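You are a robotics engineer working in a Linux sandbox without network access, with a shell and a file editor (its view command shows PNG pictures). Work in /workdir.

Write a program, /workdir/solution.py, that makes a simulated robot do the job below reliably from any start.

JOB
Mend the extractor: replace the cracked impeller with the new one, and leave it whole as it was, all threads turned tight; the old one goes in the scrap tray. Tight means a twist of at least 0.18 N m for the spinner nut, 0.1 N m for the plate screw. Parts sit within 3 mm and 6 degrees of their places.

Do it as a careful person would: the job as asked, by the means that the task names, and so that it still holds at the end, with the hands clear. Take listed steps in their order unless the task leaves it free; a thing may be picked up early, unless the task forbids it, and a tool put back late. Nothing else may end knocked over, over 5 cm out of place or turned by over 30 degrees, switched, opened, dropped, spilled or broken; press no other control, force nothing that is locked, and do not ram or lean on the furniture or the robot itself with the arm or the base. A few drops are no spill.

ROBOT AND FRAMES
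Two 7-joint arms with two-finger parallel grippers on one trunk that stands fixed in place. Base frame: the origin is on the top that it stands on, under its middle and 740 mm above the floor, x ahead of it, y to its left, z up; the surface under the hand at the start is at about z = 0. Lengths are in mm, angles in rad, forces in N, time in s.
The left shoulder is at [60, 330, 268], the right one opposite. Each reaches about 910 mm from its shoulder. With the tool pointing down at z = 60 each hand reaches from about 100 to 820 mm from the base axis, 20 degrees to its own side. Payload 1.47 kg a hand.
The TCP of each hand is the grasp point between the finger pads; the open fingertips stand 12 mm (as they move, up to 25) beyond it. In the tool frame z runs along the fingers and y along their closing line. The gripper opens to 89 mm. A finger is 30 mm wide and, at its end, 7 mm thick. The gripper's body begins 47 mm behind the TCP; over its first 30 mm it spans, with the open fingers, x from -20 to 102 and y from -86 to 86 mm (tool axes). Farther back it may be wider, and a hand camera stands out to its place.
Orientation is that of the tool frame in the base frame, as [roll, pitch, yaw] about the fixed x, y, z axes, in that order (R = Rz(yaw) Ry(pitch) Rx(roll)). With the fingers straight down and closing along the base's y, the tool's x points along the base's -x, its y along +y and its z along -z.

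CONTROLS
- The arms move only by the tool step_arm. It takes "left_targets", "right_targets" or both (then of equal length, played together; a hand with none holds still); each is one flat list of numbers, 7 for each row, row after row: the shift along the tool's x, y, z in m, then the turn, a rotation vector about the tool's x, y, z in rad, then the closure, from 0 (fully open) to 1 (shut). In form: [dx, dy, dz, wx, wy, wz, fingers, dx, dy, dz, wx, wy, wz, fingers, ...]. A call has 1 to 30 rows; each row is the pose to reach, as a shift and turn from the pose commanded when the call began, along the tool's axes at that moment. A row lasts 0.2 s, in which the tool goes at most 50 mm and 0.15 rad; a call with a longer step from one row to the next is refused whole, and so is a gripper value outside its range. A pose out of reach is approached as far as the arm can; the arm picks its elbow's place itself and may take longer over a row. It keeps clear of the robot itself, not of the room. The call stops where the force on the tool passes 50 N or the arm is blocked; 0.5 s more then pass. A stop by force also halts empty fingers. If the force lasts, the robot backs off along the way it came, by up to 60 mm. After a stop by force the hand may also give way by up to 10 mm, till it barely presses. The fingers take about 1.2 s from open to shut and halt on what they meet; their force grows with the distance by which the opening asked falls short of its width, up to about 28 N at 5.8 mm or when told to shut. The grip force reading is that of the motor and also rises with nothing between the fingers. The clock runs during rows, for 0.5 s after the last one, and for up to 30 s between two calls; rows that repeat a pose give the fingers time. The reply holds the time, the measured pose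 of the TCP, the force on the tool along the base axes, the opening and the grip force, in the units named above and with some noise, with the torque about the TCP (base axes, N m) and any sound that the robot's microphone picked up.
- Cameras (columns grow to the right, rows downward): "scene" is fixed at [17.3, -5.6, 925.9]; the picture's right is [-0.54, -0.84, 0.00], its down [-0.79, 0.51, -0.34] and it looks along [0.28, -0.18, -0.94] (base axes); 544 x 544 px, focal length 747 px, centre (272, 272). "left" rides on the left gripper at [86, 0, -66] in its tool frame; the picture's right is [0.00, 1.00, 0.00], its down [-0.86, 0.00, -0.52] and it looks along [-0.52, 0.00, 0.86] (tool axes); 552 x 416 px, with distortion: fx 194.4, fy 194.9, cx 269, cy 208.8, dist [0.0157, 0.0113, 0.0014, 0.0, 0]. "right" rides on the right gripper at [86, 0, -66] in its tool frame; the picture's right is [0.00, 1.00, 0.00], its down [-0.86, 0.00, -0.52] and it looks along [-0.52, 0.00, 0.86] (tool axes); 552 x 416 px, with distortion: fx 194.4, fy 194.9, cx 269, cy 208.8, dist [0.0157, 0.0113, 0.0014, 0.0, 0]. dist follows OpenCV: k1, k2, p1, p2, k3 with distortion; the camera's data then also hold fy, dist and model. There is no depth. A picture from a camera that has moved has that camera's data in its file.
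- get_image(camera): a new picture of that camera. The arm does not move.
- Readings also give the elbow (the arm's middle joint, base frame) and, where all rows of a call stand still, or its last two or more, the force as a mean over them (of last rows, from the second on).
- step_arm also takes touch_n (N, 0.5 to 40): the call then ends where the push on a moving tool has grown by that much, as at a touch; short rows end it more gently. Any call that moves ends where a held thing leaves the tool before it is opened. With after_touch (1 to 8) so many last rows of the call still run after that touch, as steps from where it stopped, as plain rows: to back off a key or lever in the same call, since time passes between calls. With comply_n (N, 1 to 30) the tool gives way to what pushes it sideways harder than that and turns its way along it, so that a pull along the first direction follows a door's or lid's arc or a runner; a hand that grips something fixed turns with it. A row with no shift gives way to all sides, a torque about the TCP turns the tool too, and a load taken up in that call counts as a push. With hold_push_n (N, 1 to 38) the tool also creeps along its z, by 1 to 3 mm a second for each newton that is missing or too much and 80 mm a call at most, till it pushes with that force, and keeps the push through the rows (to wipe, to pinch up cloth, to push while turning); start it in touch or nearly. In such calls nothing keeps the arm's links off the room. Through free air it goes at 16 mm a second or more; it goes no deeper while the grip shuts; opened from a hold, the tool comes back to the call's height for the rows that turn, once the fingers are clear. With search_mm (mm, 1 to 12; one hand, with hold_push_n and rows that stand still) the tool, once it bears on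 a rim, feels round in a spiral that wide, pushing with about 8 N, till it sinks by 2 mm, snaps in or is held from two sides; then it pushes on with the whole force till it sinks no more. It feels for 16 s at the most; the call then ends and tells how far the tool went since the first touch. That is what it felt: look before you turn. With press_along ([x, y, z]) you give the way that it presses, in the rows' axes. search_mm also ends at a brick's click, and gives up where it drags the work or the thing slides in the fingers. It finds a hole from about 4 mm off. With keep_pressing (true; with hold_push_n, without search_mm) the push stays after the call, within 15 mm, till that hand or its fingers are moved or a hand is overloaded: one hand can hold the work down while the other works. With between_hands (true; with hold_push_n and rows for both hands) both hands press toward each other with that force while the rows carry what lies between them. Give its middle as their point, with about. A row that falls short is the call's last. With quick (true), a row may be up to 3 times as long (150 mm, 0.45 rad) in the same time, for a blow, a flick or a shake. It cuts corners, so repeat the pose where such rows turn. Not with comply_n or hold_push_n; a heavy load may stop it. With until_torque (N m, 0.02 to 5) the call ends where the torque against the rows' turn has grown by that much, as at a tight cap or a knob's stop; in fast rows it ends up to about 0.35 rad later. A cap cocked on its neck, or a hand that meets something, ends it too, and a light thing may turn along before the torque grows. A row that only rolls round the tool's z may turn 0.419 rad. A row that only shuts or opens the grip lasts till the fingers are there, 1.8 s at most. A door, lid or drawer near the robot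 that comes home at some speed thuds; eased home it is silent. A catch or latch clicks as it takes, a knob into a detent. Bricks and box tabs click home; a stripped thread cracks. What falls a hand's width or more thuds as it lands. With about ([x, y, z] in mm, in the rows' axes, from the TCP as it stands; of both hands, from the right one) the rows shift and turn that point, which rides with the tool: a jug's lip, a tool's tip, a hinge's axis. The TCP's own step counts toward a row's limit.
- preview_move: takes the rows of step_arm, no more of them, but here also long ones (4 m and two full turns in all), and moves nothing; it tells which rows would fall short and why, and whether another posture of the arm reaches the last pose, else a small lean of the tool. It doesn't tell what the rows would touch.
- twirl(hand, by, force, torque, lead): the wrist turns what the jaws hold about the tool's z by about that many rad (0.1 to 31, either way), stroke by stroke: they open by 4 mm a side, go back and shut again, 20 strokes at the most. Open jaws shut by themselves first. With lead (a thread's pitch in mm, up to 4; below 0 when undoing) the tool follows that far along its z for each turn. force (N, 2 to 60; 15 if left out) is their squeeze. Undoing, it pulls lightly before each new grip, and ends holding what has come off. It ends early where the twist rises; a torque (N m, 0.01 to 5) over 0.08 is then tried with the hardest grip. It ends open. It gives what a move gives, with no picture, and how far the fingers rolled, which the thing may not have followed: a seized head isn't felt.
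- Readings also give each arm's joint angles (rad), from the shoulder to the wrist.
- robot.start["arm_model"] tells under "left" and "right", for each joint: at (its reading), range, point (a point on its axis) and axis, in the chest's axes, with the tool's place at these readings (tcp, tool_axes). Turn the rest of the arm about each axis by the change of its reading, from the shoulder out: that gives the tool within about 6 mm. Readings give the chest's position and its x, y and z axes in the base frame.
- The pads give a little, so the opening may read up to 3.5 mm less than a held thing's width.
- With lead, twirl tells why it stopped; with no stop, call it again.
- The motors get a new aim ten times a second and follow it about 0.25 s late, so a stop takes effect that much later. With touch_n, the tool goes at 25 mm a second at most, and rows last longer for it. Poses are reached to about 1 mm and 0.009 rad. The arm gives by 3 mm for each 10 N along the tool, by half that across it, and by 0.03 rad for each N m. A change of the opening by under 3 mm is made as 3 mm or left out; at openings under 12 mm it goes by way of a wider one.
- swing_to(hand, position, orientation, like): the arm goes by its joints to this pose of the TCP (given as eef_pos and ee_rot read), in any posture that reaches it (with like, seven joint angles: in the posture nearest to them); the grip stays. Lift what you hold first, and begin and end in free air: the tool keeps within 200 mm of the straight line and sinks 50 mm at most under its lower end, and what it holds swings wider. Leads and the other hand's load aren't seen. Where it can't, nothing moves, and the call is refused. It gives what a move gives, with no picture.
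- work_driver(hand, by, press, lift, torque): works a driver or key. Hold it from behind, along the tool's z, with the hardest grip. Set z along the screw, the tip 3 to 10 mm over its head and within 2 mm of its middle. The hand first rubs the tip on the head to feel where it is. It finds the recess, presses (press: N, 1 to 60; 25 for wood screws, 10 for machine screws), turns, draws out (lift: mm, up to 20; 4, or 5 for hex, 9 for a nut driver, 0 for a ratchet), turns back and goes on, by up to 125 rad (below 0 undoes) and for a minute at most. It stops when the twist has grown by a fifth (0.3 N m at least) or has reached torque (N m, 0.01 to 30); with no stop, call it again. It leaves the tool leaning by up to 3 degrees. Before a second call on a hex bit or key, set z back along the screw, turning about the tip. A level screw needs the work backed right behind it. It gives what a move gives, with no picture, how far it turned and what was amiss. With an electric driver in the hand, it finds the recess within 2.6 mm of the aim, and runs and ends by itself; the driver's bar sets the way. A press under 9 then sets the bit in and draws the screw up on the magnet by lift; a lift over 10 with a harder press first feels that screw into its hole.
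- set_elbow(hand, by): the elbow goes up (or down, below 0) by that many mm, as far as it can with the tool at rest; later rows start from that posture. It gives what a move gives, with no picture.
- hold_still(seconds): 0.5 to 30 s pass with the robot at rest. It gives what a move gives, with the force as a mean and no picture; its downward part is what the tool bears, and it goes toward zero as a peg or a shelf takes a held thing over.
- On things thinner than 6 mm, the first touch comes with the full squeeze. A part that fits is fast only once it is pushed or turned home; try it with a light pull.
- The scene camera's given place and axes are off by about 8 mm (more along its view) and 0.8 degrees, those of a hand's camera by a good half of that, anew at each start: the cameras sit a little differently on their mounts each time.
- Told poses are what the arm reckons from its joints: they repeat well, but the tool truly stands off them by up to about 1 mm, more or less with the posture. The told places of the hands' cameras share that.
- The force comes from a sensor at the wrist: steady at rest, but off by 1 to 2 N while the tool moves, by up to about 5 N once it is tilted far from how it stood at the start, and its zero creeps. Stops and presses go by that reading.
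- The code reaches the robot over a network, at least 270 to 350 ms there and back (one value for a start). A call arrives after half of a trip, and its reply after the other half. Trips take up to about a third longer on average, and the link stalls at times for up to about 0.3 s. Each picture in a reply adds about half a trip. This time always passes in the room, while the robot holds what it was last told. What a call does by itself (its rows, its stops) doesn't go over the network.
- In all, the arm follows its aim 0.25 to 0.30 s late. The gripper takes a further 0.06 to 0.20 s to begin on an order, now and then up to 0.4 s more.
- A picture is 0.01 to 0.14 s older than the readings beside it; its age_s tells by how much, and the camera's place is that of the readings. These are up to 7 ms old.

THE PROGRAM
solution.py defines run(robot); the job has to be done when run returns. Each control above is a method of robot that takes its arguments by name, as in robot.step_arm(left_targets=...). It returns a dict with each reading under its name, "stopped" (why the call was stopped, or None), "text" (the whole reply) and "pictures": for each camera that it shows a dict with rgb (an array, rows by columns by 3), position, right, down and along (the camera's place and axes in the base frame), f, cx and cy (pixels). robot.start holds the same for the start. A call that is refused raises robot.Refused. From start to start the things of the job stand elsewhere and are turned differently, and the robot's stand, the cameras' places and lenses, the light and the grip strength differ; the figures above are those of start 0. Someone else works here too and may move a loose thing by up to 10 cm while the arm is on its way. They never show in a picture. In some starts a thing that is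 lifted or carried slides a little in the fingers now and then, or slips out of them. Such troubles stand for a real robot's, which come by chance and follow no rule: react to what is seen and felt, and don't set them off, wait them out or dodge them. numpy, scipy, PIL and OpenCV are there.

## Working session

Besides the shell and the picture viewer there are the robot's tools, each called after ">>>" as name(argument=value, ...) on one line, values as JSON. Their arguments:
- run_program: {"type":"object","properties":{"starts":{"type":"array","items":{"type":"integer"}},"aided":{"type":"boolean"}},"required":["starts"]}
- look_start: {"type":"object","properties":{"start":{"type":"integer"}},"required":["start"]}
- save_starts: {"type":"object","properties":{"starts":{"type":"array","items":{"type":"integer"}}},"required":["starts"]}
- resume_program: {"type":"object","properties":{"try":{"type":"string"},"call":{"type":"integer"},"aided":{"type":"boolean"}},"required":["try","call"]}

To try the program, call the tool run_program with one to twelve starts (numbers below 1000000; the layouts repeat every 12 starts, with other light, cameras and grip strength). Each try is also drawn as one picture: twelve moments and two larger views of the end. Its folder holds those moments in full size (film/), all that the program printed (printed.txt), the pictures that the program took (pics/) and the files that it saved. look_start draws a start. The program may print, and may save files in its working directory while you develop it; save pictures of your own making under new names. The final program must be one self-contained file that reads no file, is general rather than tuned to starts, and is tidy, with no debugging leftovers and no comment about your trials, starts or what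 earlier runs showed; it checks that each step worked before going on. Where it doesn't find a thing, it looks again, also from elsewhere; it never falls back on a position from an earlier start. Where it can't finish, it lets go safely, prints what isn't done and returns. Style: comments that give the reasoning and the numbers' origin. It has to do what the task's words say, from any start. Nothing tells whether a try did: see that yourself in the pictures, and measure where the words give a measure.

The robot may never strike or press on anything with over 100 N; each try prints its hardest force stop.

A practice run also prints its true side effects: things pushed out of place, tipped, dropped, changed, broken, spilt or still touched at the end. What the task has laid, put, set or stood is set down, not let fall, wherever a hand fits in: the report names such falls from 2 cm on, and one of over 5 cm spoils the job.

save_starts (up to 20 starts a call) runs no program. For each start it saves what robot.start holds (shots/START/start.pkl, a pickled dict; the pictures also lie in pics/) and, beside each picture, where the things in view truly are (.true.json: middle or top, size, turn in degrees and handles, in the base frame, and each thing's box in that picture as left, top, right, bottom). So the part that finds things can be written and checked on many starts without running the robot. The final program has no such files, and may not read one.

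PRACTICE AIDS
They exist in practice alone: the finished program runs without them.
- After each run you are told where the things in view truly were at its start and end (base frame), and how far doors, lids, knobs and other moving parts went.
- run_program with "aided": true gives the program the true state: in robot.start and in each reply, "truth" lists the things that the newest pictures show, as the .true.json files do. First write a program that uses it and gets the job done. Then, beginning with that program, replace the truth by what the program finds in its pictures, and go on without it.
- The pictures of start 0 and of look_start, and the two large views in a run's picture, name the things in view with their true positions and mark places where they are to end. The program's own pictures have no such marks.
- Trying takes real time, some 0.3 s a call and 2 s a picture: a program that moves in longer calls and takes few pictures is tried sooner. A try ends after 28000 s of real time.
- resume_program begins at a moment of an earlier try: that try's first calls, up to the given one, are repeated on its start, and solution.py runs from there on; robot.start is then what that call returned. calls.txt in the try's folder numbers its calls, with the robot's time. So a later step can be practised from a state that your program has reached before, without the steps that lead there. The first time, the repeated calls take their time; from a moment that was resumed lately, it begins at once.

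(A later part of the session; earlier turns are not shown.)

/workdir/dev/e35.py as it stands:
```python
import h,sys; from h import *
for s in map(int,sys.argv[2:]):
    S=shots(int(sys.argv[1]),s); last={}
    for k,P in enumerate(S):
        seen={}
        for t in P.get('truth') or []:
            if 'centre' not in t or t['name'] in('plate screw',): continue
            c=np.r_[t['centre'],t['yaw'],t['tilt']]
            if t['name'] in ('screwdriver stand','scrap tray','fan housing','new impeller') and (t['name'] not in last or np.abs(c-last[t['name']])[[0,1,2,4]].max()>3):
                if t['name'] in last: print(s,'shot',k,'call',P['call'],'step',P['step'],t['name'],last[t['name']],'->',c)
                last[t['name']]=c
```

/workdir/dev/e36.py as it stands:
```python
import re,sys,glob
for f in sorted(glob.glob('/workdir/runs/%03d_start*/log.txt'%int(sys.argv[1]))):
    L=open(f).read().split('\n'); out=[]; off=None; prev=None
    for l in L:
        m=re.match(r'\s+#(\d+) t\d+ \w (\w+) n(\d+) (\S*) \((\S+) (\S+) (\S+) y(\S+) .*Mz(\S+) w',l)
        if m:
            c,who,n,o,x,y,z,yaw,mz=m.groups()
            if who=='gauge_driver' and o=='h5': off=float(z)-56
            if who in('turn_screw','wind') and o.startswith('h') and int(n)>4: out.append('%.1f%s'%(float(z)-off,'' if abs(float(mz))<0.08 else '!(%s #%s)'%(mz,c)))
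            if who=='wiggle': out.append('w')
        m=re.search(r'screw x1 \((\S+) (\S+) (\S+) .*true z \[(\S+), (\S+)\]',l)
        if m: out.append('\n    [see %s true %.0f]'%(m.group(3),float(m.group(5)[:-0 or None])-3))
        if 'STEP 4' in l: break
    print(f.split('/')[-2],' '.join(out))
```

```bash
cd /workdir && awk '/STEP 2/{f=1} f' runs/039_start83/log.txt | head -150 | cut -c1-170
```

```text
== STEP 2 undoing the plate screws at call 72 cpu 19
  #74 t151 r travel n29  (118.1 -480.7 251.3 y-82.3 l1.1,-8.7) F[-0.1 -0.1 -0.1] Mz0.00 w55.1 J-72/-29/153  
      screws [([211.0, -127.0, 51.0], [42.0, 60.0], 0), ([218.0, -248.0, 51.0], [42.0, 60.0], 0)]
    search stand (97.7 -517.6 0.0 y96.3 l0.0,0.0) 0.59
    fit[16] stand x1 (97.4 -517.8 0.0 y-81.8 l0.0,0.0) share 0.75 moved 2.7 err [-0.61  0.25] dyaw 0.2 true z [0.0, 85.0] tilt 0
    fit[16] stand x1 (97.4 -517.8 0.0 y-81.8 l0.0,0.0) share 0.75 moved 0.4 err [-0.61  0.24] dyaw 0.2 true z [0.0, 85.0] tilt 0
  #76 t153 r align n3  (120.7 -481.7 251.8 y-81.8 l1.2,-8.7) F[ 0.   0.1 -0.2] Mz0.00 w55.1 J-71/-29/152  
  #77 t154 r align n3  (120.1 -481.0 252.0 y-81.8 l1.2,-8.7) F[-0.1 -0.2 -0.2] Mz0.00 w55.1 J-71/-29/152  
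  #78 t158 r fetch n14 t5 (119.8 -481.7 186.0 y-81.8 l1.2,-8.7) F[-0.2 -0.3  0. ] Mz0.00 w55.1 J-74/-36/163  
  #79 t160 r grip n1  (119.8 -481.6 186.1 y-81.8 l1.2,-8.7) F[-0.2 -0.4  0. ] Mz0.00 w31.5 J-74/-36/163  
  #80 t163 r lift n10 t7 (120.2 -481.3 210.0 y-81.7 l1.2,-8.6) F[-0.1 -0.5 -1.1] Mz-0.01 w31.5 J-73/-33/159  
  #81 t165 r lift n6  (120.3 -480.7 273.7 y-81.8 l1.1,-8.6) F[ 0.1  0.  -0.9] Mz-0.01 w31.5 J-70/-27/149  
  #83 t170 r travel n18  (218.4 -246.3 250.7 y-62.3 l4.1,-7.4) F[-0.1 -0.2 -0.5] Mz0.00 w31.5 J-64/8/157  
      screws [([211.0, -127.0, 51.0], [42.0, 60.0], 0), ([218.0, -248.0, 51.0], [42.0, 60.0], 0)]
    search housing (215.0 -187.9 0.0 y3.4 l0.0,0.0) 0.38
    fit[17] housing x1 (214.0 -187.0 0.0 y273.1 l0.0,0.0) share 1.00 moved 1.9 err [ 0.01 -0.12] dyaw 0.1 true z [0.0, 62.0] tilt 0
    fit[17] housing x1 (214.0 -187.0 0.0 y273.1 l0.0,0.0) share 1.00 moved 1.4 err [ 0.01 -0.12] dyaw 0.1 true z [0.0, 62.0] tilt 0
      screws [([211.0, -127.0, 51.0], [42.0, 60.0], 0), ([218.0, -248.0, 51.0], [42.0, 60.0], 0)]
    fit[18] driver x1 (218.3 -247.5 76.4 y-62.3 l-0.4,1.2) share 0.84 moved 0.8 err [-2.53  5.67] dyaw 4.7 true z [79.0, 285.0] tilt 86
    fit[18] driver x1 (217.6 -246.0 77.8 y-62.2 l0.1,0.2) share 0.95 moved 5.0 err [-2.13  5.28] dyaw 4.8 true z [79.0, 285.0] tilt 86
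    fit[18] driver x1 (218.7 -249.4 74.9 y-62.3 l-1.2,2.5) share 0.89 moved 3.6 err [-3.39  6.02] dyaw 4.7 true z [79.0, 285.0] tilt 86
  #86 t172 r gauge_driver n1  (199.7 -249.3 242.4 y-62.3 l4.0,-7.5) F[ 0.  -0.4 -0.8] Mz0.00 w31.5 J-70/7/160  
  #87 t174 r lower n6 t3 (199.8 -249.8 227.5 y-62.3 l4.0,-7.5) F[-0.2 -0.2  0.3] Mz0.00 w31.5 J-70/8/163 row 6 (right hand): the force on the tool changed by as much as  
  #88 t176 r gauge_driver n4 h5 (200.1 -249.7 227.5 y-62.3 l4.1,-7.4) F[-0.8 -0.4  4.3] Mz0.00 w31.5 J-70/8/163  
      screws [([211.0, -127.0, 51.0], [42.0, 60.0], 0), ([218.0, -248.0, 51.0], [42.0, 60.0], 0)]
  #90 t178 r gauge_driver n3  (199.5 -249.9 241.4 y-62.4 l4.2,-7.5) F[-0.1 -0.1 -1.2] Mz-0.01 w31.5 J-70/7/160  
    fit[19] driver x1 (199.9 -250.5 56.0 y-62.1 l0.1,0.2) share 0.86 moved 1.2 err [-0.84  3.82] dyaw 6.9 true z [56.0, 261.0] tilt 86
    fit[19] screw x1 (217.5 -248.1 57.0 y0.0 l0.0,0.0) share 1.00 moved 0.2 err [-0.46 -0.09] dyaw 0.0 true z [42.0, 60.0] tilt 0
  #91 t180 r align n4  (217.6 -247.8 239.2 y-62.3 l4.1,-7.4) F[ 0.  -0.4 -0.8] Mz0.00 w31.5 J-65/8/159  
  #92 t182 r align n3  (217.5 -247.6 240.4 y-62.3 l4.1,-7.4) F[-0.1 -0.3 -1.1] Mz0.00 w31.5 J-65/8/159  
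  #93 t183 r lower n4 t3 (217.8 -247.3 229.5 y-62.3 l4.2,-7.5) F[-0.5  0.2  1. ] Mz0.00 w31.5 J-65/8/161 row 4 (right hand): the force on the tool changed by as much as  
  #94 t185 r turn_screw n2 h7 (218.0 -247.2 229.5 y-62.4 l4.3,-7.5) F[-1.1 -0.1  4.6] Mz0.00 w31.5 J-65/8/161  
  #95 t188 r turn_screw n9 h7,u0.5 (218.3 -248.3 228.8 y117.5 l-4.3,8.1) F[ 0.2 -1.7  6.1] Mz0.01 w31.5 J-66/-11/161  
  #96 t189 r turn_screw n4  (218.1 -248.4 232.9 y117.4 l-4.1,7.7) F[ 0.1 -0.5 -1.1] Mz0.02 w31.5 J-66/-11/160  
  #97 t192 r turn_screw n9  (217.1 -247.6 233.1 y-62.4 l4.1,-7.6) F[ 0.2 -0.5 -0.9] Mz0.00 w31.5 J-66/10/160  
  #98 t194 r lower n3 t3 (217.5 -247.5 228.5 y-62.2 l4.1,-7.6) F[-0.1 -0.3  0.5] Mz0.01 w31.5 J-65/10/161 row 3 (right hand): the force on the tool changed by as much as 
  #99 t195 r turn_screw n2 h7 (217.9 -247.4 228.5 y-62.3 l4.3,-7.5) F[-1.1 -0.7  6.4] Mz0.00 w31.5 J-65/10/161  
  #100 t198 r turn_screw n9 h7,u0.5 (218.5 -248.7 229.2 y117.5 l-4.2,7.9) F[-0.2 -1.2  6.4] Mz0.00 w31.5 J-66/-10/161  
  #101 t200 r turn_screw n4  (218.1 -248.3 233.5 y117.6 l-4.1,7.6) F[ 0.1 -0.2 -0.9] Mz0.01 w31.5 J-66/-10/160  
  #102 t202 r turn_screw n9  (217.2 -248.0 234.0 y-62.4 l3.7,-7.8) F[-0.1 -0.3 -1. ] Mz0.00 w31.5 J-66/11/160  
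  #103 t204 r lower n3 t3 (217.0 -247.8 229.1 y-62.3 l3.8,-7.6) F[-0.4 -0.5  0.4] Mz0.00 w31.5 J-66/11/161 row 3 (right hand): the force on the tool changed by as much as
  #104 t205 r turn_screw n2 h7 (217.5 -247.7 229.1 y-62.3 l4.0,-7.6) F[-1.3 -0.7  6.2] Mz0.00 w31.5 J-66/12/161  
  #105 t208 r turn_screw n9 h7,u0.5 (219.0 -248.4 229.8 y117.4 l-4.1,8.0) F[-0.7 -1.8  7.9] Mz0.02 w31.5 J-65/-9/161  
  #106 t210 r turn_screw n5  (217.9 -248.1 234.2 y117.4 l-3.9,7.7) F[-0.1 -0.3 -1.2] Mz0.01 w31.5 J-65/-9/160  
  #107 t213 r turn_screw n9  (217.2 -247.8 234.8 y-62.5 l4.0,-7.6) F[-0.4 -0.1 -1.1] Mz0.00 w31.5 J-66/13/160  
  #108 t215 r lower n3 t3 (217.5 -248.0 229.7 y-62.3 l4.0,-7.6) F[ 0.2 -0.1  0.1] Mz0.01 w31.5 J-66/13/160 row 3 (right hand): the force on the tool changed by as much as
  #109 t216 r turn_screw n2 h7 (217.9 -247.8 229.7 y-62.4 l4.2,-7.5) F[-1.1 -0.3  6.2] Mz0.00 w31.5 J-66/13/160  
  #110 t219 r turn_screw n9 h7,u0.5 (218.5 -248.3 230.2 y117.6 l-4.2,8.0) F[-0.2 -1.4  6.1] Mz0.00 w31.5 J-65/-8/161  
  #111 t221 r turn_screw n4  (217.9 -248.4 234.2 y117.7 l-4.0,7.6) F[ 0.   0.2 -0.8] Mz0.01 w31.5 J-65/-8/160  
  #112 t223 r turn_screw n9  (217.1 -247.9 234.6 y-62.2 l3.9,-7.4) F[ 0.  -0.1 -0.9] Mz0.00 w31.5 J-67/13/160  
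  #113 t225 r lower n3 t3 (217.3 -247.5 230.2 y-62.1 l4.0,-7.4) F[0.  0.1 0.3] Mz0.00 w31.5 J-67/14/160 row 3 (right hand): the force on the tool changed by as much as  
  #114 t226 r turn_screw n2 h7 (217.7 -247.4 230.2 y-62.1 l4.1,-7.4) F[-0.8 -0.9  6.2] Mz0.00 w31.5 J-66/14/160  
  #115 t229 r turn_screw n9 h7,u0.5 (218.4 -248.5 230.7 y117.5 l-4.2,7.8) F[-0.1 -1.3  6. ] Mz0.00 w31.5 J-65/-7/161  
  #116 t231 r turn_screw n4  (217.9 -248.4 234.8 y117.5 l-3.9,7.5) F[ 0.   0.1 -1.1] Mz0.01 w31.5 J-65/-7/160  
  #117 t234 r turn_screw n9  (217.2 -247.7 235.2 y-62.4 l3.9,-7.7) F[ 0.   0.2 -1.2] Mz0.01 w31.5 J-67/14/159  
  #118 t235 r lower n3 t3 (217.0 -248.0 229.7 y-62.2 l4.0,-7.6) F[ 0.2 -0.4 -1.2] Mz0.01 w31.5 J-67/15/160 row 3 (right hand): the force on the tool changed by as much as
  #119 t237 r turn_screw n2 h7 (217.7 -248.0 229.2 y-62.3 l4.2,-7.5) F[-1.6 -0.9  8.2] Mz0.00 w31.5 J-67/15/160  
  #120 t240 r turn_screw n9 h7,u0.2 (218.2 -248.5 228.7 y117.6 l-4.3,7.8) F[ 0.3 -1.1  5.7] Mz0.00 w31.5 J-65/-6/161  
  #121 t242 r turn_screw n5  (217.5 -248.5 235.5 y117.7 l-4.0,7.6) F[ 0.1 -0.1 -1. ] Mz0.01 w31.5 J-65/-6/160  
  #122 t244 r turn_screw n7  (218.0 -248.5 248.3 y117.7 l-4.0,7.6) F[-0.2 -0.1 -1.5] Mz0.01 w31.5 J-64/-6/158  
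  #124 t251 r travel n29  (217.4 -248.3 248.7 y-62.4 l4.0,-7.5) F[-0.1 -0.2 -1.3] Mz0.00 w31.5 J-68/17/157  
      screws [([211.0, -126.0, 51.0], [42.0, 60.0], 0), ([217.0, -248.0, 54.0], [45.0, 63.0], 0)]
    search housing (214.0 -187.0 0.0 y3.4 l0.0,0.0) 0.43
    fit[20] housing x1 (213.8 -186.6 0.0 y273.1 l0.0,0.0) share 1.00 moved 0.5 err [-0.27  0.33] dyaw 0.1 true z [0.0, 62.0] tilt 0
    fit[20] housing x1 (213.8 -186.6 0.0 y273.1 l0.0,0.0) share 1.00 moved 0.5 err [-0.27  0.33] dyaw 0.1 true z [0.0, 62.0] tilt 0
      screws [([211.0, -126.0, 51.0], [42.0, 60.0], 0), ([217.0, -248.0, 54.0], [45.0, 63.0], 0)]
    fit[21] driver x1 (217.0 -248.5 76.1 y-62.3 l-0.8,1.4) share 0.89 moved 1.4 err [-3.44  6.  ] dyaw 1.7 true z [79.0, 285.0] tilt 87
    fit[21] driver x1 (216.3 -247.0 77.4 y-62.3 l-0.2,0.3) share 0.89 moved 3.7 err [-3.03  5.51] dyaw 1.7 true z [79.0, 285.0] tilt 87
    fit[21] driver x1 (217.4 -249.5 75.3 y-62.3 l-1.2,2.1) share 0.90 moved 5.6 err [-3.75  6.19] dyaw 1.7 true z [79.0, 285.0] tilt 87
  #127 t254 r gauge_driver n1  (201.5 -252.2 242.0 y-62.4 l4.9,-8.8) F[ 0.1 -0.4 -1.2] Mz0.00 w31.5 J-71/15/159  
  #128 t256 r lower n6 t3 (202.1 -252.3 225.1 y-62.4 l4.8,-8.8) F[ 0.1 -0.5 -0.2] Mz-0.01 w31.5 J-72/16/162 row 6 (right hand): the force on the tool changed by as much a
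  #129 t257 r gauge_driver n4 h5 (202.3 -252.4 225.1 y-62.4 l5.0,-8.8) F[-0.6 -0.5  3.9] Mz0.00 w31.5 J-72/16/162  
      screws [([211.0, -126.0, 51.0], [42.0, 60.0], 0), ([217.0, -248.0, 54.0], [45.0, 63.0], 0)]
  #131 t260 r gauge_driver n3  (201.6 -252.5 238.3 y-62.5 l4.8,-8.8) F[ 0.  -0.5 -1.2] Mz-0.01 w31.5 J-71/15/160  
    fit[22] driver x1 (199.7 -248.3 56.0 y-62.3 l1.0,-1.3) share 0.89 moved 0.9 err [-1.52  4.24] dyaw 11.7 true z [56.0, 261.0] tilt 88
    fit[22] screw x1 (217.2 -247.9 59.1 y0.0 l0.0,0.0) share 1.00 moved 0.3 err [0.2  0.13] dyaw 0.0 true z [45.0, 63.0] tilt 0
  #132 t261 r align n4  (217.0 -247.8 237.0 y-62.6 l4.0,-7.4) F[ 0.   0.1 -0.8] Mz0.00 w31.5 J-68/18/159  
  #133 t263 r lower n4 t3 (217.0 -247.7 229.4 y-62.6 l4.0,-7.4) F[-0.2  0.1 -1. ] Mz0.00 w31.5 J-69/18/160 row 4 (right hand): the force on the tool changed by as much as
  #134 t264 r turn_screw n2 h7 (217.6 -247.4 228.6 y-62.6 l4.1,-7.4) F[-2.  -0.3  8.2] Mz-0.01 w31.5 J-68/19/160  
  #135 t267 r turn_screw n9 h7,u0.2 (218.4 -247.8 229.2 y117.3 l-4.0,7.9) F[-0.2 -1.3  6.2] Mz0.00 w31.5 J-64/-3/161  
  #136 t269 r turn_screw n4  (217.8 -247.7 233.7 y117.3 l-3.8,7.6) F[ 0.2 -0.2 -0.8] Mz0.01 w31.5 J-64/-3/160  
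  #137 t272 r turn_screw n9  (216.5 -248.0 233.5 y-62.7 l3.9,-7.8) F[-0.1 -0.3 -1. ] Mz0.00 w31.5 J-68/17/159  
  #138 t273 r lower n3 t3 (216.7 -248.1 229.2 y-62.5 l3.8,-7.5) F[ 0.  -0.9  0.4] Mz-0.01 w31.5 J-69/18/160 row 3 (right hand): the force on the tool changed by as much a
  #139 t275 r turn_screw n2 h7 (217.5 -248.3 229.3 y-62.6 l4.0,-7.5) F[-1.2 -0.9  6.5] Mz-0.01 w31.5 J-68/18/160  
  #140 t278 r turn_screw n9 h7,u0.2 (218.2 -247.9 229.6 y117.3 l-4.1,8.0) F[-0.1 -1.8  6.3] Mz0.00 w31.5 J-64/-3/161  
  #141 t279 r turn_screw n4  (217.5 -247.6 234.1 y117.3 l-3.9,7.5) F[-0.2 -0.2 -1. ] Mz0.02 w31.5 J-65/-4/160  
  #142 t282 r turn_screw n9  (216.7 -248.1 234.4 y-62.6 l3.9,-7.7) F[-0.1 -0.2 -1.1] Mz-0.01 w31.5 J-68/17/159  
  #143 t284 r lower n3 t3 (216.8 -248.3 231.5 y-62.4 l4.1,-7.7) F[-0.1 -0.1 -0.7] Mz0.00 w31.5 J-68/17/160 row 3 (right hand): the force on the tool changed by as much as
  #144 t285 r turn_screw n2 h7 (217.4 -248.4 229.7 y-62.4 l4.0,-7.5) F[-1.1 -1.1  6.2] Mz-0.01 w31.5 J-68/17/160  
  #145 t288 r turn_screw n9 h7,u0.2 (218.5 -247.7 230.0 y117.2 l-3.9,7.8) F[-0.1 -1.9  6.3] Mz0.01 w31.5 J-64/-4/161  
  #146 t290 r turn_screw n4  (217.8 -248.1 234.6 y117.2 l-3.6,7.5) F[-0.1 -0.1 -1. ] Mz0.02 w31.5 J-64/-4/160  
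  #147 t292 r turn_screw n9  (216.8 -248.3 234.4 y-62.5 l3.8,-7.6) F[-0.1 -0.3 -1. ] Mz0.00 w31.5 J-68/17/159  
  #148 t294 r lower n3 t3 (217.2 -248.3 230.1 y-62.4 l3.9,-7.4) F[-0.1 -0.6  0. ] Mz0.00 w31.5 J-68/17/160 row 3 (right hand): the force on the tool changed by as much as
  #149 t295 r turn_screw n2 h7 (217.6 -248.2 230.1 y-62.4 l4.0,-7.4) F[-1.  -1.   6.7] Mz0.00 w31.5 J-68/17/160  
  #150 t298 r turn_screw n9 h7,u0.2 (218.5 -247.8 230.6 y117.6 l-3.9,7.8) F[-0.5 -1.6  6.6] Mz0.02 w31.5 J-64/-4/161  
  #151 t300 r turn_screw n4  (217.3 -247.8 235.3 y117.6 l-4.0,7.6) F[ 0.  -0.3 -1.1] Mz0.01 w31.5 J-65/-4/160  
  #152 t303 r turn_screw n9  (217.1 -247.8 235.0 y-62.7 l4.2,-7.6) F[-0.2 -0.2 -1.1] Mz-0.01 w31.5 J-68/17/159  
  #153 t304 r lower n3 t3 (217.2 -248.0 231.8 y-62.5 l3.9,-7.3) F[-0.2 -0.4 -0.3] Mz0.00 w31.5 J-68/17/160 row 3 (right hand): the force on the tool changed by as much as
  #154 t306 r turn_screw n2 h7 (217.5 -248.2 230.6 y-62.5 l4.1,-7.4) F[-1.5 -0.2  7.9] Mz-0.01 w31.5 J-68/17/160  
  #155 t309 r turn_screw n9 h7,u0.2 (218.3 -247.3 231.0 y117.2 l-3.8,7.8) F[-1.  -1.9  8. ] Mz0.02 w31.5 J-64/-4/161  
  #156 t310 r turn_screw n5  (217.9 -248.0 236.0 y117.2 l-3.8,7.5) F[-0.2 -0.1 -1.2] Mz0.01 w31.5 J-64/-4/160  
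  #157 t313 r turn_screw n9  (217.0 -248.1 235.3 y-62.5 l3.9,-7.5) F[-0.2 -0.2 -1.2] Mz-0.01 w31.5 J-68/17/159  
  #158 t315 r lower n3 t3 (217.1 -248.4 230.9 y-62.3 l3.9,-7.3) F[-0.1 -0.5  0.3] Mz0.00 w31.5 J-68/17/160 row 3 (right hand): the force on the tool changed by as much as
  #159 t316 r turn_screw n2 h7 (217.4 -248.2 230.9 y-62.3 l3.9,-7.3) F[-1.1 -0.8  6.7] Mz-0.01 w31.5 J-68/17/160  
  #160 t319 r turn_screw n9 h7,u0.2 (217.8 -247.0 231.4 y117.5 l-4.1,7.9) F[-1.1 -1.   6.6] Mz0.01 w31.5 J-64/-4/161  
  #161 t321 r turn_screw n4  (217.2 -248.0 236.3 y117.4 l-3.9,7.3) F[-0.3 -0.5 -0.8] Mz0.02 w31.5 J-65/-4/160  
  #162 t324 r turn_screw n9  (216.7 -247.9 236.2 y-62.5 l3.9,-7.3) F[-0.1 -0.2 -0.8] Mz0.00 w31.5 J-68/17/159  
  #163 t325 r lower n3 t3 (216.8 -247.8 231.5 y-62.3 l3.7,-7.2) F[ 0.1 -0.4  0.4] Mz0.00 w31.5 J-68/17/160 row 3 (right hand): the force on the tool changed by as much as
  #164 t326 r turn_screw n2 h7 (217.2 -247.7 231.5 y-62.3 l4.0,-7.2) F[-1.  -0.6  6.7] Mz-0.01 w31.5 J-68/17/160  
  #165 t329 r turn_screw n9 h7,u0.2 (218.3 -247.6 231.8 y117.3 l-4.0,7.6) F[-0.6 -1.4  6.5] Mz0.02 w31.5 J-65/-4/161  
  #166 t331 r turn_screw n4  (217.4 -248.5 236.0 y117.3 l-4.1,7.5) F[ 0.2  0.  -0.9] Mz0.00 w31.5 J-65/-4/160  
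  #167 t334 r turn_screw n9  (216.8 -248.5 236.0 y-62.6 l3.9,-7.4) F[ 0.  -0.1 -1. ] Mz0.00 w31.5 J-68/17/159  
  #168 t336 r lower n3 t3 (217.2 -248.1 231.8 y-62.4 l3.9,-7.4) F[ 0.1 -0.1  0.4] Mz0.00 w31.5 J-68/17/160 row 3 (right hand): the force on the tool changed by as much as
  #169 t337 r turn_screw n2 h7 (217.7 -247.9 231.8 y-62.4 l3.9,-7.3) F[-1.4 -0.5  6.8] Mz-0.01 w31.5 J-68/17/160  
  #170 t340 r turn_screw n9 h7,u0.2 (218.3 -247.4 231.6 y117.3 l-3.9,7.6) F[-0.7 -1.   6.2] Mz0.02 w31.5 J-64/-4/161  
  #171 t342 r turn_screw n5  (217.7 -247.8 236.6 y117.3 l-3.9,7.6) F[-0.2 -0.4 -0.8] Mz0.02 w31.5 J-64/-4/160  
  #172 t345 r turn_screw n9  (216.7 -247.6 236.6 y-62.5 l4.1,-7.7) F[ 0.  -0.2 -0.6] Mz-0.01 w31.5 J-68/16/159  
  #173 t346 r lower n3 t3 (216.8 -247.9 233.4 y-62.4 l4.0,-7.4) F[-0.2 -0.1 -0.8] Mz0.00 w31.5 J-68/17/159 row 3 (right hand): the force on the tool changed by as much as
  #174 t347 r turn_screw n2 h7 (217.9 -248.0 231.6 y-62.3 l4.1,-7.3) F[-1.4 -0.7  7.9] Mz-0.01 w31.5 J-68/17/160  
  #175 t350 r turn_screw n9 h7,u0.2 (218.6 -246.8 231.9 y117.3 l-3.9,7.8) F[-1.6 -1.2  8.1] Mz0.02 w31.5 J-64/-4/161  
  #176 t352 r turn_screw n5  (217.2 -247.6 236.4 y117.3 l-4.1,7.7) F[-0.4 -0.3 -1. ] Mz0.02 w31.5 J-65/-4/160  
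  #177 t354 r turn_screw n5  (217.4 -247.8 245.1 y117.3 l-4.1,7.8) F[-0.3 -0.1 -0.8] Mz0.02 w31.5 J-64/-4/158  
  #180 t363 r travel n31  (210.1 -125.2 246.6 y-81.4 l1.2,-8.6) F[-0.2 -0.2 -1. ] Mz0.00 w31.5 J-71/37/151  
      screws [([211.0, -126.0, 51.0], [42.0, 60.0], 0), ([217.0, -248.0, 57.0], [48.0, 66.0], 0)]
    search housing (213.8 -186.6 0.0 y3.4 l0.0,0.0) 0.65
    fit[23] housing x1 (214.0 -186.2 0.0 y273.0 l0.0,0.0) share 1.00 moved 0.4 err [-0.06  0.66] dyaw 0.0 true z [0.0, 62.0] tilt 0
    fit[23] housing x1 (214.0 -186.2 0.0 y273.0 l0.0,0.0) share 1.00 moved 0.4 err [-0.06  0.67] dyaw 0.0 true z [0.0, 62.0] tilt 0
      screws [([211.0, -126.0, 51.0], [42.0, 60.0], 0), ([217.0, -248.0, 57.0], [48.0, 66.0], 0)]
    fit[24] driver x1 (210.6 -122.7 75.3 y-81.3 l-0.1,-0.2) share 0.81 moved 2.8 err [0.41 6.07] dyaw 2.7 true z [77.0, 283.0] tilt 87
    fit[24] driver x1 (210.5 -124.2 78.9 y-81.4 l-0.1,-0.8) share 0.84 moved 5.6 err [0.39 3.43] dyaw 2.6 true z [77.0, 283.0] tilt 87
    fit[24] driver x1 (210.9 -124.1 74.0 y-81.3 l-0.3,1.0) share 0.77 moved 6.8 err [0.42 6.68] dyaw 2.7 true z [77.0, 283.0] tilt 87
  #183 t365 r gauge_driver n1  (193.1 -124.8 237.2 y-81.4 l1.3,-7.9) F[-0.1 -0.3 -1.2] Mz0.00 w31.5 J-74/38/153  
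  #184 t367 r lower n6 t3 (193.0 -124.5 225.0 y-81.4 l1.3,-7.9) F[ 0.  -0.2  0.2] Mz0.00 w31.5 J-75/39/155 row 5 (right hand): the force on the tool changed by as much as
  #185 t369 r gauge_driver n4 h5 (192.7 -124.5 225.0 y-81.3 l1.3,-7.9) F[-0.1 -0.6  4.1] Mz0.00 w31.5 J-75/39/155  
      screws [([211.0, -126.0, 51.0], [42.0, 60.0], 0), ([217.0, -248.0, 57.0], [48.0, 66.0], 0)]
  #187 t371 r gauge_driver n3  (192.6 -124.9 238.5 y-81.4 l1.3,-7.9) F[-0.1  0.1 -1.1] Mz-0.01 w31.5 J-74/37/153  
    fit[25] driver x1 (192.7 -124.8 56.0 y-81.3 l0.0,-0.0) share 0.86 moved 0.6 err [-0.3   4.19] dyaw 3.7 true z [56.0, 261.0] tilt 87
    fit[25] screw x1 (210.6 -125.5 56.9 y0.0 l0.0,0.0) share 1.00 moved 0.4 err [-0.41  0.49] dyaw 0.0 true z [42.0, 60.0] tilt 0
  #188 t373 r align n4  (210.7 -125.2 236.9 y-81.4 l1.3,-7.9) F[-0.1 -0.2 -1.2] Mz0.00 w31.5 J-70/39/152  
  #189 t374 r lower n4 t3 (210.8 -125.0 226.3 y-81.4 l1.3,-7.9) F[ 0.1 -0.4  0.1] Mz-0.02 w31.5 J-71/40/154 row 4 (right hand): the force on the tool changed by as much a
  #190 t376 r turn_screw n2 h7 (211.3 -124.3 225.8 y-81.4 l1.5,-7.7) F[-1.3 -1.4  7.3] Mz-0.04 w31.5 J-71/40/153  
  #191 t380 r turn_screw n13 h7,u0.5 (211.8 -125.3 226.3 y188.5 l-8.0,-1.0) F[-0.2 -1.8  6.9] Mz-0.02 w31.5 J-50/1/158  
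  #192 t382 r turn_screw n5  (210.8 -125.5 230.3 y188.5 l-7.8,-1.4) F[-0.2 -0.5 -1.2] Mz0.01 w31.5 J-51/1/158  
  #193 t385 r turn_screw n13  (210.8 -125.6 230.3 y-81.2 l1.2,-7.9) F[-0.1 -0.1 -0.7] Mz0.00 w31.5 J-69/38/153  
  #194 t387 r lower n2 t3 (211.0 -125.5 226.4 y-81.1 l1.3,-7.7) F[-0.3 -1.1  0.6] Mz-0.01 w31.5 J-68/39/154 row 2 (right hand): the force on the tool changed by as much a
  #195 t388 r turn_screw n2 h7 (211.1 -125.2 226.4 y-81.1 l1.4,-7.6) F[-1.3 -1.6  6.6] Mz-0.02 w31.5 J-68/39/154  
  #196 t392 r turn_screw n13 h7,u0.5 (211.5 -125.3 227.1 y188.8 l-7.9,-1.0) F[-0.4 -2.6  7.1] Mz0.00 w31.5 J-50/0/158  
  #197 t394 r turn_screw n5  (210.8 -125.4 231.6 y188.7 l-7.8,-1.4) F[ 0.  -0.4 -1.1] Mz0.01 w31.5 J-51/0/157  
  #198 t397 r turn_screw n13  (210.5 -124.9 231.6 y-81.4 l1.3,-7.9) F[-0.1  0.  -1.1] Mz-0.01 w31.5 J-67/37/153  
  #199 t399 r lower n3 t3 (210.8 -125.1 228.8 y-81.3 l1.4,-7.9) F[-0.4 -0.2 -1.2] Mz-0.01 w31.5 J-67/37/154 row 3 (right hand): the force on the tool changed by as much a
```

```bash
cd /workdir && sed -n 323,345p runs/039_start83/log.txt | cut -c1-190; python3 dev/e36.py 39 | cut -c1-600; python3 dev/e35.py 39 72 73 74 75 76 77 78 79 80 81 82 83 | cut -c1-150
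```

```text
  #266 t540 r release n5  (120.7 -479.7 238.9 y-81.6 l1.5,-7.4) F[-0.1 -0.2  0. ] Mz-0.02 w54.7 J-70/-26/156  
== STEP 3 taking off the plate at call 266 cpu 22
  #268 t545 r travel n16  (299.9 -330.1 389.3 y25.8 l-0.1,0.0) F[-0.4 -0.4 -0.1] Mz0.00 w54.7 J-46/-13/126  
  #270 t551 l travel n24  (214.2 -185.9 135.1 y-41.7 l-0.1,-0.1) F[-0.4 -0.3  0.2] Mz0.02 w88.9 J25/44/108  
      screws [([210.0, -125.0, 57.0], [48.0, 66.0], 0), ([254.0, -239.0, 57.0], [48.0, 66.0], 0)]
    search housing (231.5 -180.9 0.0 y20.6 l0.0,0.0) 0.58
    fit[32] housing x1 (225.3 -185.8 0.0 y284.7 l0.0,0.0) share 0.18 moved 11.4 err [-6.8  -3.75] dyaw -6.3 true z [0.0, 62.0] tilt 0
    fit[32] housing x1 (230.2 -182.0 0.0 y290.7 l0.0,0.0) share 1.00 moved 1.7 err [-1.93  0.07] dyaw -0.3 true z [0.0, 62.0] tilt 0
  #273 t556 l travel n12  (231.1 -181.4 135.4 y-114.2 l-0.1,-0.1) F[-0.1 -0.4  0.4] Mz0.02 w88.9 J31/57/107  
      screws [([210.0, -125.0, 57.0], [48.0, 66.0], 0), ([254.0, -239.0, 57.0], [48.0, 66.0], 0)]
    search housing (230.2 -182.0 0.0 y20.6 l0.0,0.0) 0.79
    fit[33] housing x1 (231.3 -181.6 0.0 y290.6 l0.0,0.0) share 0.95 moved 1.2 err [-0.79  0.46] dyaw -0.4 true z [0.0, 62.0] tilt 0
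    fit[33] housing x1 (231.3 -181.6 0.0 y290.6 l0.0,0.0) share 0.95 moved 1.2 err [-0.79  0.46] dyaw -0.4 true z [0.0, 62.0] tilt 0
  #275 t558 l align n3  (230.9 -181.7 136.8 y-114.2 l-0.1,-0.1) F[-0.2 -0.2  0.3] Mz0.02 w88.9 J31/58/106  
  #276 t562 l fetch n14 t5 (231.1 -181.3 69.8 y-114.2 l-0.1,-0.1) F[-0.3 -0.4  0.4] Mz0.01 w88.9 J37/51/109  
  #277 t564 l grip n1  (230.8 -181.5 71.0 y-114.1 l-0.0,0.0) F[ 0.2 -2.   2.4] Mz0.22 w82.1 J37/51/109  
  #278 t566 l lift n10 t7 (231.2 -180.8 77.7 y-114.2 l-0.1,0.1) F[-0.2 -0.2 -1.5] Mz0.01 w82.1 J36/52/109 row 6 (left hand): the force on the tool changed by as much as w 
While taking off the plate: the plate doesn't come free.
  #279 t567 l free_hands n1  (231.3 -180.7 77.5 y-114.2 l-0.0,0.0) F[-0.2 -0.4 -0.9] Mz0.01 w82.1 J36/52/109  
  #280 t568 r free_hands n1  (299.7 -330.2 389.3 y25.7 l-0.1,0.0) F[-0.3 -0.3 -0.3] Mz0.00 w54.7 J-46/-13/126  
  #281 t570 l free_hands n6 t5 (231.4 -180.6 77.9 y-114.2 l-0.1,0.2) F[ 0.1 -0.4 -0.8] Mz0.01 w82.1 J36/52/109 row 3 (left hand): the force on the tool changed by as much as w 
  #282 t571 l free_hands n1  (231.4 -180.1 75.9 y-114.2 l-0.1,0.2) F[-0.1 -0.4 -0.8] Mz0.00 w82.1 J36/52/109  
  #283 t572 l grip n1  (231.2 -180.3 76.7 y-114.2 l-0.1,0.2) F[-0.2 -0.4  0.1] Mz0.01 w88.9 J36/52/109  
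039_start72 
    [see 57.0 true 57] 57.2 57.8 58.7 59.2 59.9 60.5 61.3 62.0 62.1 61.9 
    [see 56.8 true 57] 57.2 58.1 58.7 59.5 60.2 60.9 61.7 62.5 62.5
039_start73 
    [see 56.8 true 57] 56.5 57.4 58.0 58.4 59.3 60.0 60.7 61.4 61.6 61.7 
    [see 56.8 true 57] 56.6 57.2 58.1 58.7 59.3 w 59.9 60.4 61.2 61.4 w 62.3 
    [see 61.8 true 65] 
    [see 61.7 true 65] 
    [see 61.7 true 65] 54.1 54.1 
    [see 57.0 true 66]
039_start74 
    [see 57.0 true 57] 57.2 57.5 57.6 58.1 58.3 58.8 59.1 59.7 59.9 60.3 60.4 60.9 61.2 61.9 62.0 62.5 62.6 62.6 
    [see 56.9 true 57] 57.9 57.3 57.3 58.0 58.1 58.8 59.0 59.2 59.6 60.0 60.3 61.0 61.0 61.6 62.7 62.1 62.5 62.5
039_start75 
    [see 56.9 true 57] 57.9 57.3 57.3 57.8 57.6 58.4 58.2 58.6 58.5 59.3 w 59.1 59.6 59.7 60.1 59.9 60.5 60.6 61.1 61.1 61.5 61.4 61.9 61.7 62.6 62.5 62.6 62.4 62.6 
    [see 57.0 true 57] 57.8 57.7 57.3 58.5 58.1 59.1 59.1 60.3 58.6 56.5 
    [see 60.3 true 60] 60.1 61.2 60.9 62.0 61.7 62.6 62.3 63.0 62.6 63.0
039_start76 
    [see 56.9 true 57] 57.4 58.2 59.0 59.9 60.4 61.0 61.7 62.6 62.9 
    [see 57.0 true 57] 57.1 58.0 58.8 59.3 60.0 60.9 61.4 62.0 62.3
039_start77 
039_start78 
    [see 56.9 true 57] 57.5 58.3 59.0 w 59.8 60.5 61.0 61.7 62.5 62.4 
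    [see 56.9 true 57] 57.2 w 58.2 58.6 w 59.4 60.1 60.9 61.3 w 62.1 62.2 62.4
039_start79 
    [see 57.0 true 57] 57.7 58.2 58.9 59.7 60.3 61.2 61.7 62.8 62.7 
    [see 57.0 true 57] 57.7 58.4 59.2 59.8 55.3 
    [see 59.8 true 60] 61.1 62.0 62.6 59.6 
    [see 62.5 true 63] 62.8 62.8 62.7
039_start80 
    [see 56.9 true 57] 57.4 58.0 58.9 59.5 60.1 60.9 61.8 62.1 62.8 
    [see 56.8 true 57] 57.2 58.1 58.6 59.2 60.1 60.9 61.5 62.3 62.5
039_start81 
    [see 57.0 true 57] 57.5 58.0 58.8 59.4 60.1 60.8 61.4 62.3 62.1 
    [see 56.8 true 57] 57.9 55.6 
    [see 57.8 true 58] 59.2 59.8 60.6 59.2 
    [see 60.6 true 61] 62.2 60.9 
    [see 62.1 true 63] 60.1 60.2 59.9 60.0 60.0 60.0 60.1 59.9 60.2 59.9 59.8 59.9 
    [see 60.0 true 63] w 63.0 
    [see 62.2 true 63] w 62.6 62.8 
    [see 62.9 true 63] 62.7 
    [see 62.5 true 14] 
    [see 62.5 true 14]
039_start82 
    [see 56.9 true 57] 57.6 57.0 57.1 57.7 56.6 53.9 
    [see 57.6 true 58] 58.2 58.4 58.5 59.0 59.1 59.2 58.3 57.4 
    [see 59.1 true 60] 59.4 59.9 59.9 60.4 60.4 60.7 60.9 61.4 59.2 59.5 
    [see 61.3 true 62] 62.1 62.7 63.0 w 63.2 63.0 
    [see 56.8 true 57] 57.4 58.0 58.9 59.5 60.3 61.0 61.5 62.4 62.6
039_start83 
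    [see 57.0 true 57] 57.3 57.7 58.3 58.7 59.2 57.2 
    [see 59.1 true 60] 60.1 60.5 60.9 61.5 61.9 62.3 62.7 62.5 62.8 
    [see 56.9 true 57] 57.3 58.1 58.9 59.5 60.2 60.9 61.8 62.6 60.2 
    [see 62.6 true 63] 62.7 
    [see 62.7 true 63] 62.9 62.9 
    [see 62.7 true 63] 63.1 
    [see 63.0 true 63] 62.8 
    [see 62.9 true 63] 62.6 
    [see 62.8 true 63] 62.7 
    [see 62.6 true 63] 63.1 63.0 63.0
72 shot 34 call 342 step 6 new impeller [ 190.   25.   17. -106.    0.] -> [ 220. -171.   95. -116.    0.]
72 shot 36 call 353 step 7 new impeller [ 220. -171.   95. -116.    0.] -> [ 221. -170.   29. -116.    0.]
72 shot 39 call 530 step 7 new impeller [ 221. -170.   29. -116.    0.] -> [ 219. -174.   29. -112.    0.]
72 shot 41 call 720 step 8 fan housing [ 237. -176.   31. -102.    0.] -> [ 244. -172.   31.  -96.    0.]
72 shot 41 call 720 step 8 new impeller [ 219. -174.   29. -112.    0.] -> [ 227. -170.   29. -113.    0.]
72 shot 49 call 784 step 8 fan housing [ 244. -172.   31.  -96.    0.] -> [ 267. -195.   31.  -97.    0.]
72 shot 49 call 784 step 8 new impeller [ 227. -170.   29. -113.    0.] -> [ 251. -192.   29. -114.    0.]
72 shot 51 call 797 step 8 fan housing [ 267. -195.   31.  -97.    0.] -> [ 289. -216.   31.  -98.    0.]
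72 shot 51 call 797 step 8 new impeller [ 251. -192.   29. -114.    0.] -> [ 272. -214.   29. -115.    0.]
72 shot 54 call 816 step 8 fan housing [ 289. -216.   31.  -98.    0.] -> [ 310. -238.   31.  -98.    0.]
72 shot 54 call 816 step 8 new impeller [ 272. -214.   29. -115.    0.] -> [ 294. -235.   29. -115.    0.]
73 shot 23 call 209 step 2 fan housing [ 175. -135.   31.  -29.    0.] -> [169. -90.  31.  10.   0.]
74 shot 29 call 328 step 4 fan housing [193. -96.  31. -77.   0.] -> [192. -92.  31. -75.   0.]
74 shot 34 call 360 step 6 new impeller [ 158.   90.   17. -149.    0.] -> [ 175.  -98.   94. -156.    0.]
74 shot 36 call 372 step 7 new impeller [ 175.  -98.   94. -156.    0.] -> [ 175.  -98.   29. -157.    0.]
74 shot 46 call 691 step 9 fan housing [192. -92.  31. -75.   0.] -> [ 185. -216.   31.  100.    0.]
74 shot 46 call 691 step 9 new impeller [ 175.  -98.   29. -157.    0.] -> [ 202. -212.   29.   22.    0.]
74 shot 46 call 691 step 9 scrap tray [ 313. -310.   15. -108.    0.] -> [ 300. -378.   15.  -78.    0.]
74 shot 50 call 717 step 9 fan housing [ 185. -216.   31.  100.    0.] -> [ 184. -206.   31.   99.    0.]
74 shot 50 call 717 step 9 new impeller [ 202. -212.   29.   22.    0.] -> [ 201. -203.   29.   20.    0.]
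75 shot 37 call 392 step 6 new impeller [214.  71.  17.  61.   0.] -> [ 164. -139.   95.   55.    0.]
75 shot 39 call 404 step 7 new impeller [ 164. -139.   95.   55.    0.] -> [ 165. -136.   29.   56.    0.]
75 shot 42 call 565 step 7 new impeller [ 165. -136.   29.   56.    0.] -> [ 170. -139.   29.   65.    0.]
75 shot 44 call 798 step 7 fan housing [ 184. -141.   31.  -97.    0.] -> [ 196. -133.   31.  -82.    0.]
75 shot 44 call 798 step 7 new impeller [ 170. -139.   29.   65.    0.] -> [ 179. -135.   29.   70.    0.]
75 shot 45 call 940 step 8 fan housing [ 196. -133.   31.  -82.    0.] -> [ 202. -133.   31.  -85.    0.]
75 shot 45 call 940 step 8 new impeller [ 179. -135.   29.   70.    0.] -> [ 185. -135.   29.   67.    0.]
75 shot 58 call 1194 step 9 fan housing [ 202. -133.   31.  -85.    0.] -> [ 168. -135.   31. -118.    0.]
75 shot 58 call 1194 step 9 new impeller [ 185. -135.   29.   67.    0.] -> [ 153. -126.   29.   33.    0.]
76 shot 34 call 329 step 6 new impeller [  10. -165.   17. -151.    0.] -> [256. -62.  95. 151.   0.]
76 shot 36 call 339 step 7 new impeller [256. -62.  95. 151.   0.] -> [255. -63.  29. 151.   0.]
76 shot 46 call 712 step 9 fan housing [241. -50.  31.  51.   0.] -> [ 336.   23.   31. -133.    0.]
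76 shot 46 call 712 step 9 new impeller [255. -63.  29. 151.   0.] -> [324.  35.  29. -35.   0.]
76 shot 46 call 712 step 9 scrap tray [126. 174.  15.  95.   0.] -> [127. 188.  15. 102.   0.]
76 shot 56 call 870 step 9 fan housing [ 336.   23.   31. -133.    0.] -> [238. -52.  31.  55.   0.]
76 shot 56 call 870 step 9 new impeller [324.  35.  29. -35.   0.] -> [252. -62.  29. 153.   0.]
77 shot 17 call 86 step 2 fan housing [ 230.  -57.   31. -110.    0.] -> [236. -12.  31. -98.   0.]
77 shot 17 call 86 step 2 scrap tray [ 241. -305.   15.  -89.    0.] -> [ 284. -176.   15.  -98.    0.]
77 shot 17 call 86 step 2 screwdriver stand [ 172. -467.   43.  -84.    0.] -> [ 200. -305.   43.  -95.    0.]
78 shot 34 call 334 step 6 new impeller [ 210.  236.   17. -103.    0.] -> [ 174.  -45.   95. -111.    0.]
78 shot 36 call 344 step 7 new impeller [ 174.  -45.   95. -111.    0.] -> [ 174.  -46.   29. -110.    0.]
78 shot 40 call 772 step 8 fan housing [185. -31.  31. -36.   0.] -> [177. -26.  31. -30.   0.]
78 shot 40 call 772 step 8 new impeller [ 174.  -46.   29. -110.    0.] -> [ 168.  -40.   29. -109.    0.]
79 shot 13 call 52 step 1 fan housing [ 84. 159.  31. -96.   0.] -> [184. 119.  31. -96.   0.]
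79 shot 40 call 369 step 6 new impeller [265. 260.  17. -82.   0.] -> [ 166.  122.   95. -177.    0.]
79 shot 42 call 378 step 7 new impeller [ 166.  122.   95. -177.    0.] -> [ 166.  124.   29. -177.    0.]
79 shot 55 call 697 step 9 fan housing [184. 119.  31. -96.   0.] -> [146.  -2.  31.  88.   0.]
79 shot 55 call 697 step 9 new impeller [ 166.  124.   29. -177.    0.] -> [163.  -3.  29.   6.   0.]
79 shot 55 call 697 step 9 scrap tray [ 276.  -66.   15. -104.    0.] -> [ 263. -159.   15.  -74.    0.]
79 shot 60 call 738 step 9 fan housing [146.  -2.  31.  88.   0.] -> [147. -13.  31.  78.   0.]
79 shot 60 call 738 step 9 new impeller [163.  -3.  29.   6.   0.] -> [164. -17.  29.  -4.   0.]
79 shot 60 call 738 step 9 scrap tray [ 263. -159.   15.  -74.    0.] -> [ 264. -179.   15.  -69.    0.]
79 shot 68 call 800 step 11 fan housing [147. -13.  31.  78.   0.] -> [153.   6.  31.  91.   0.]
79 shot 68 call 800 step 11 new impeller [164. -17.  29.  -4.   0.] -> [170.   6.  29.   9.   0.]
79 shot 70 call 815 step 11 fan housing [153.   6.  31.  91.   0.] -> [149.  15.  31.  96.   0.]
79 shot 70 call 815 step 11 new impeller [170.   6.  29.   9.   0.] -> [166.  16.  29.  14.   0.]
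80 shot 34 call 329 step 6 new impeller [289.  82.  17. 147.   0.] -> [ 192. -136.   95.  128.    0.]
80 shot 36 call 339 step 7 new impeller [ 192. -136.   95.  128.    0.] -> [ 191. -135.   29.  128.    0.]
80 shot 39 call 500 step 7 fan housing [ 204. -123.   31.  -44.    0.] -> [ 209. -119.   31.  -42.    0.]
80 shot 39 call 500 step 7 new impeller [ 191. -135.   29.  128.    0.] -> [ 197. -132.   29.  128.    0.]
80 shot 40 call 679 step 8 fan housing [ 209. -119.   31.  -42.    0.] -> [ 215. -118.   31.  -42.    0.]
80 shot 40 call 679 step 8 new impeller [ 197. -132.   29.  128.    0.] -> [ 203. -131.   29.  128.    0.]
80 shot 47 call 889 step 9 fan housing [ 215. -118.   31.  -42.    0.] -> [ 289. -210.   31.  152.    0.]
80 shot 47 call 889 step 9 new impeller [ 203. -131.   29.  128.    0.] -> [ 298. -195.   29.  -38.    0.]
80 shot 51 call 1100 step 9 fan housing [ 289. -210.   31.  152.    0.] -> [ 181. -173.   31.   27.    0.]
80 shot 51 call 1100 step 9 new impeller [ 298. -195.   29.  -38.    0.] -> [ 188. -189.   29. -164.    0.]
81 shot 35 call 307 step 2 fan housing [191. 111.  31. -97.   0.] -> [216. 119.  31. -73.   0.]
81 shot 47 call 389 step 3 fan housing [216. 119.  31. -73.   0.] -> [229. 130.  31. -56.   0.]
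82 shot 13 call 52 step 1 fan housing [  89. -154.   31.  -87.    0.] -> [ 169. -154.   31.  -87.    0.]
82 shot 29 call 213 step 2 fan housing [ 169. -154.   31.  -87.    0.] -> [ 153. -149.   31.  -72.    0.]
83 shot 29 call 254 step 2 fan housing [ 231. -185.   31.  -87.    0.] -> [ 248. -176.   31.  -69.    0.]
83 shot 41 call 339 step 3 fan housing [ 248. -176.   31.  -69.    0.] -> [ 264. -156.   31.  -49.    0.]
83 shot 50 call 401 step 3 fan housing [ 264. -156.   31.  -49.    0.] -> [ 246. -169.   31.  -28.    0.]
83 shot 54 call 419 step 3 fan housing [ 246. -169.   31.  -28.    0.] -> [ 247. -142.   31.   -4.    0.]
83 shot 63 call 477 step 3 fan housing [ 247. -142.   31.   -4.    0.] -> [ 245. -161.   31.   14.    0.]
```

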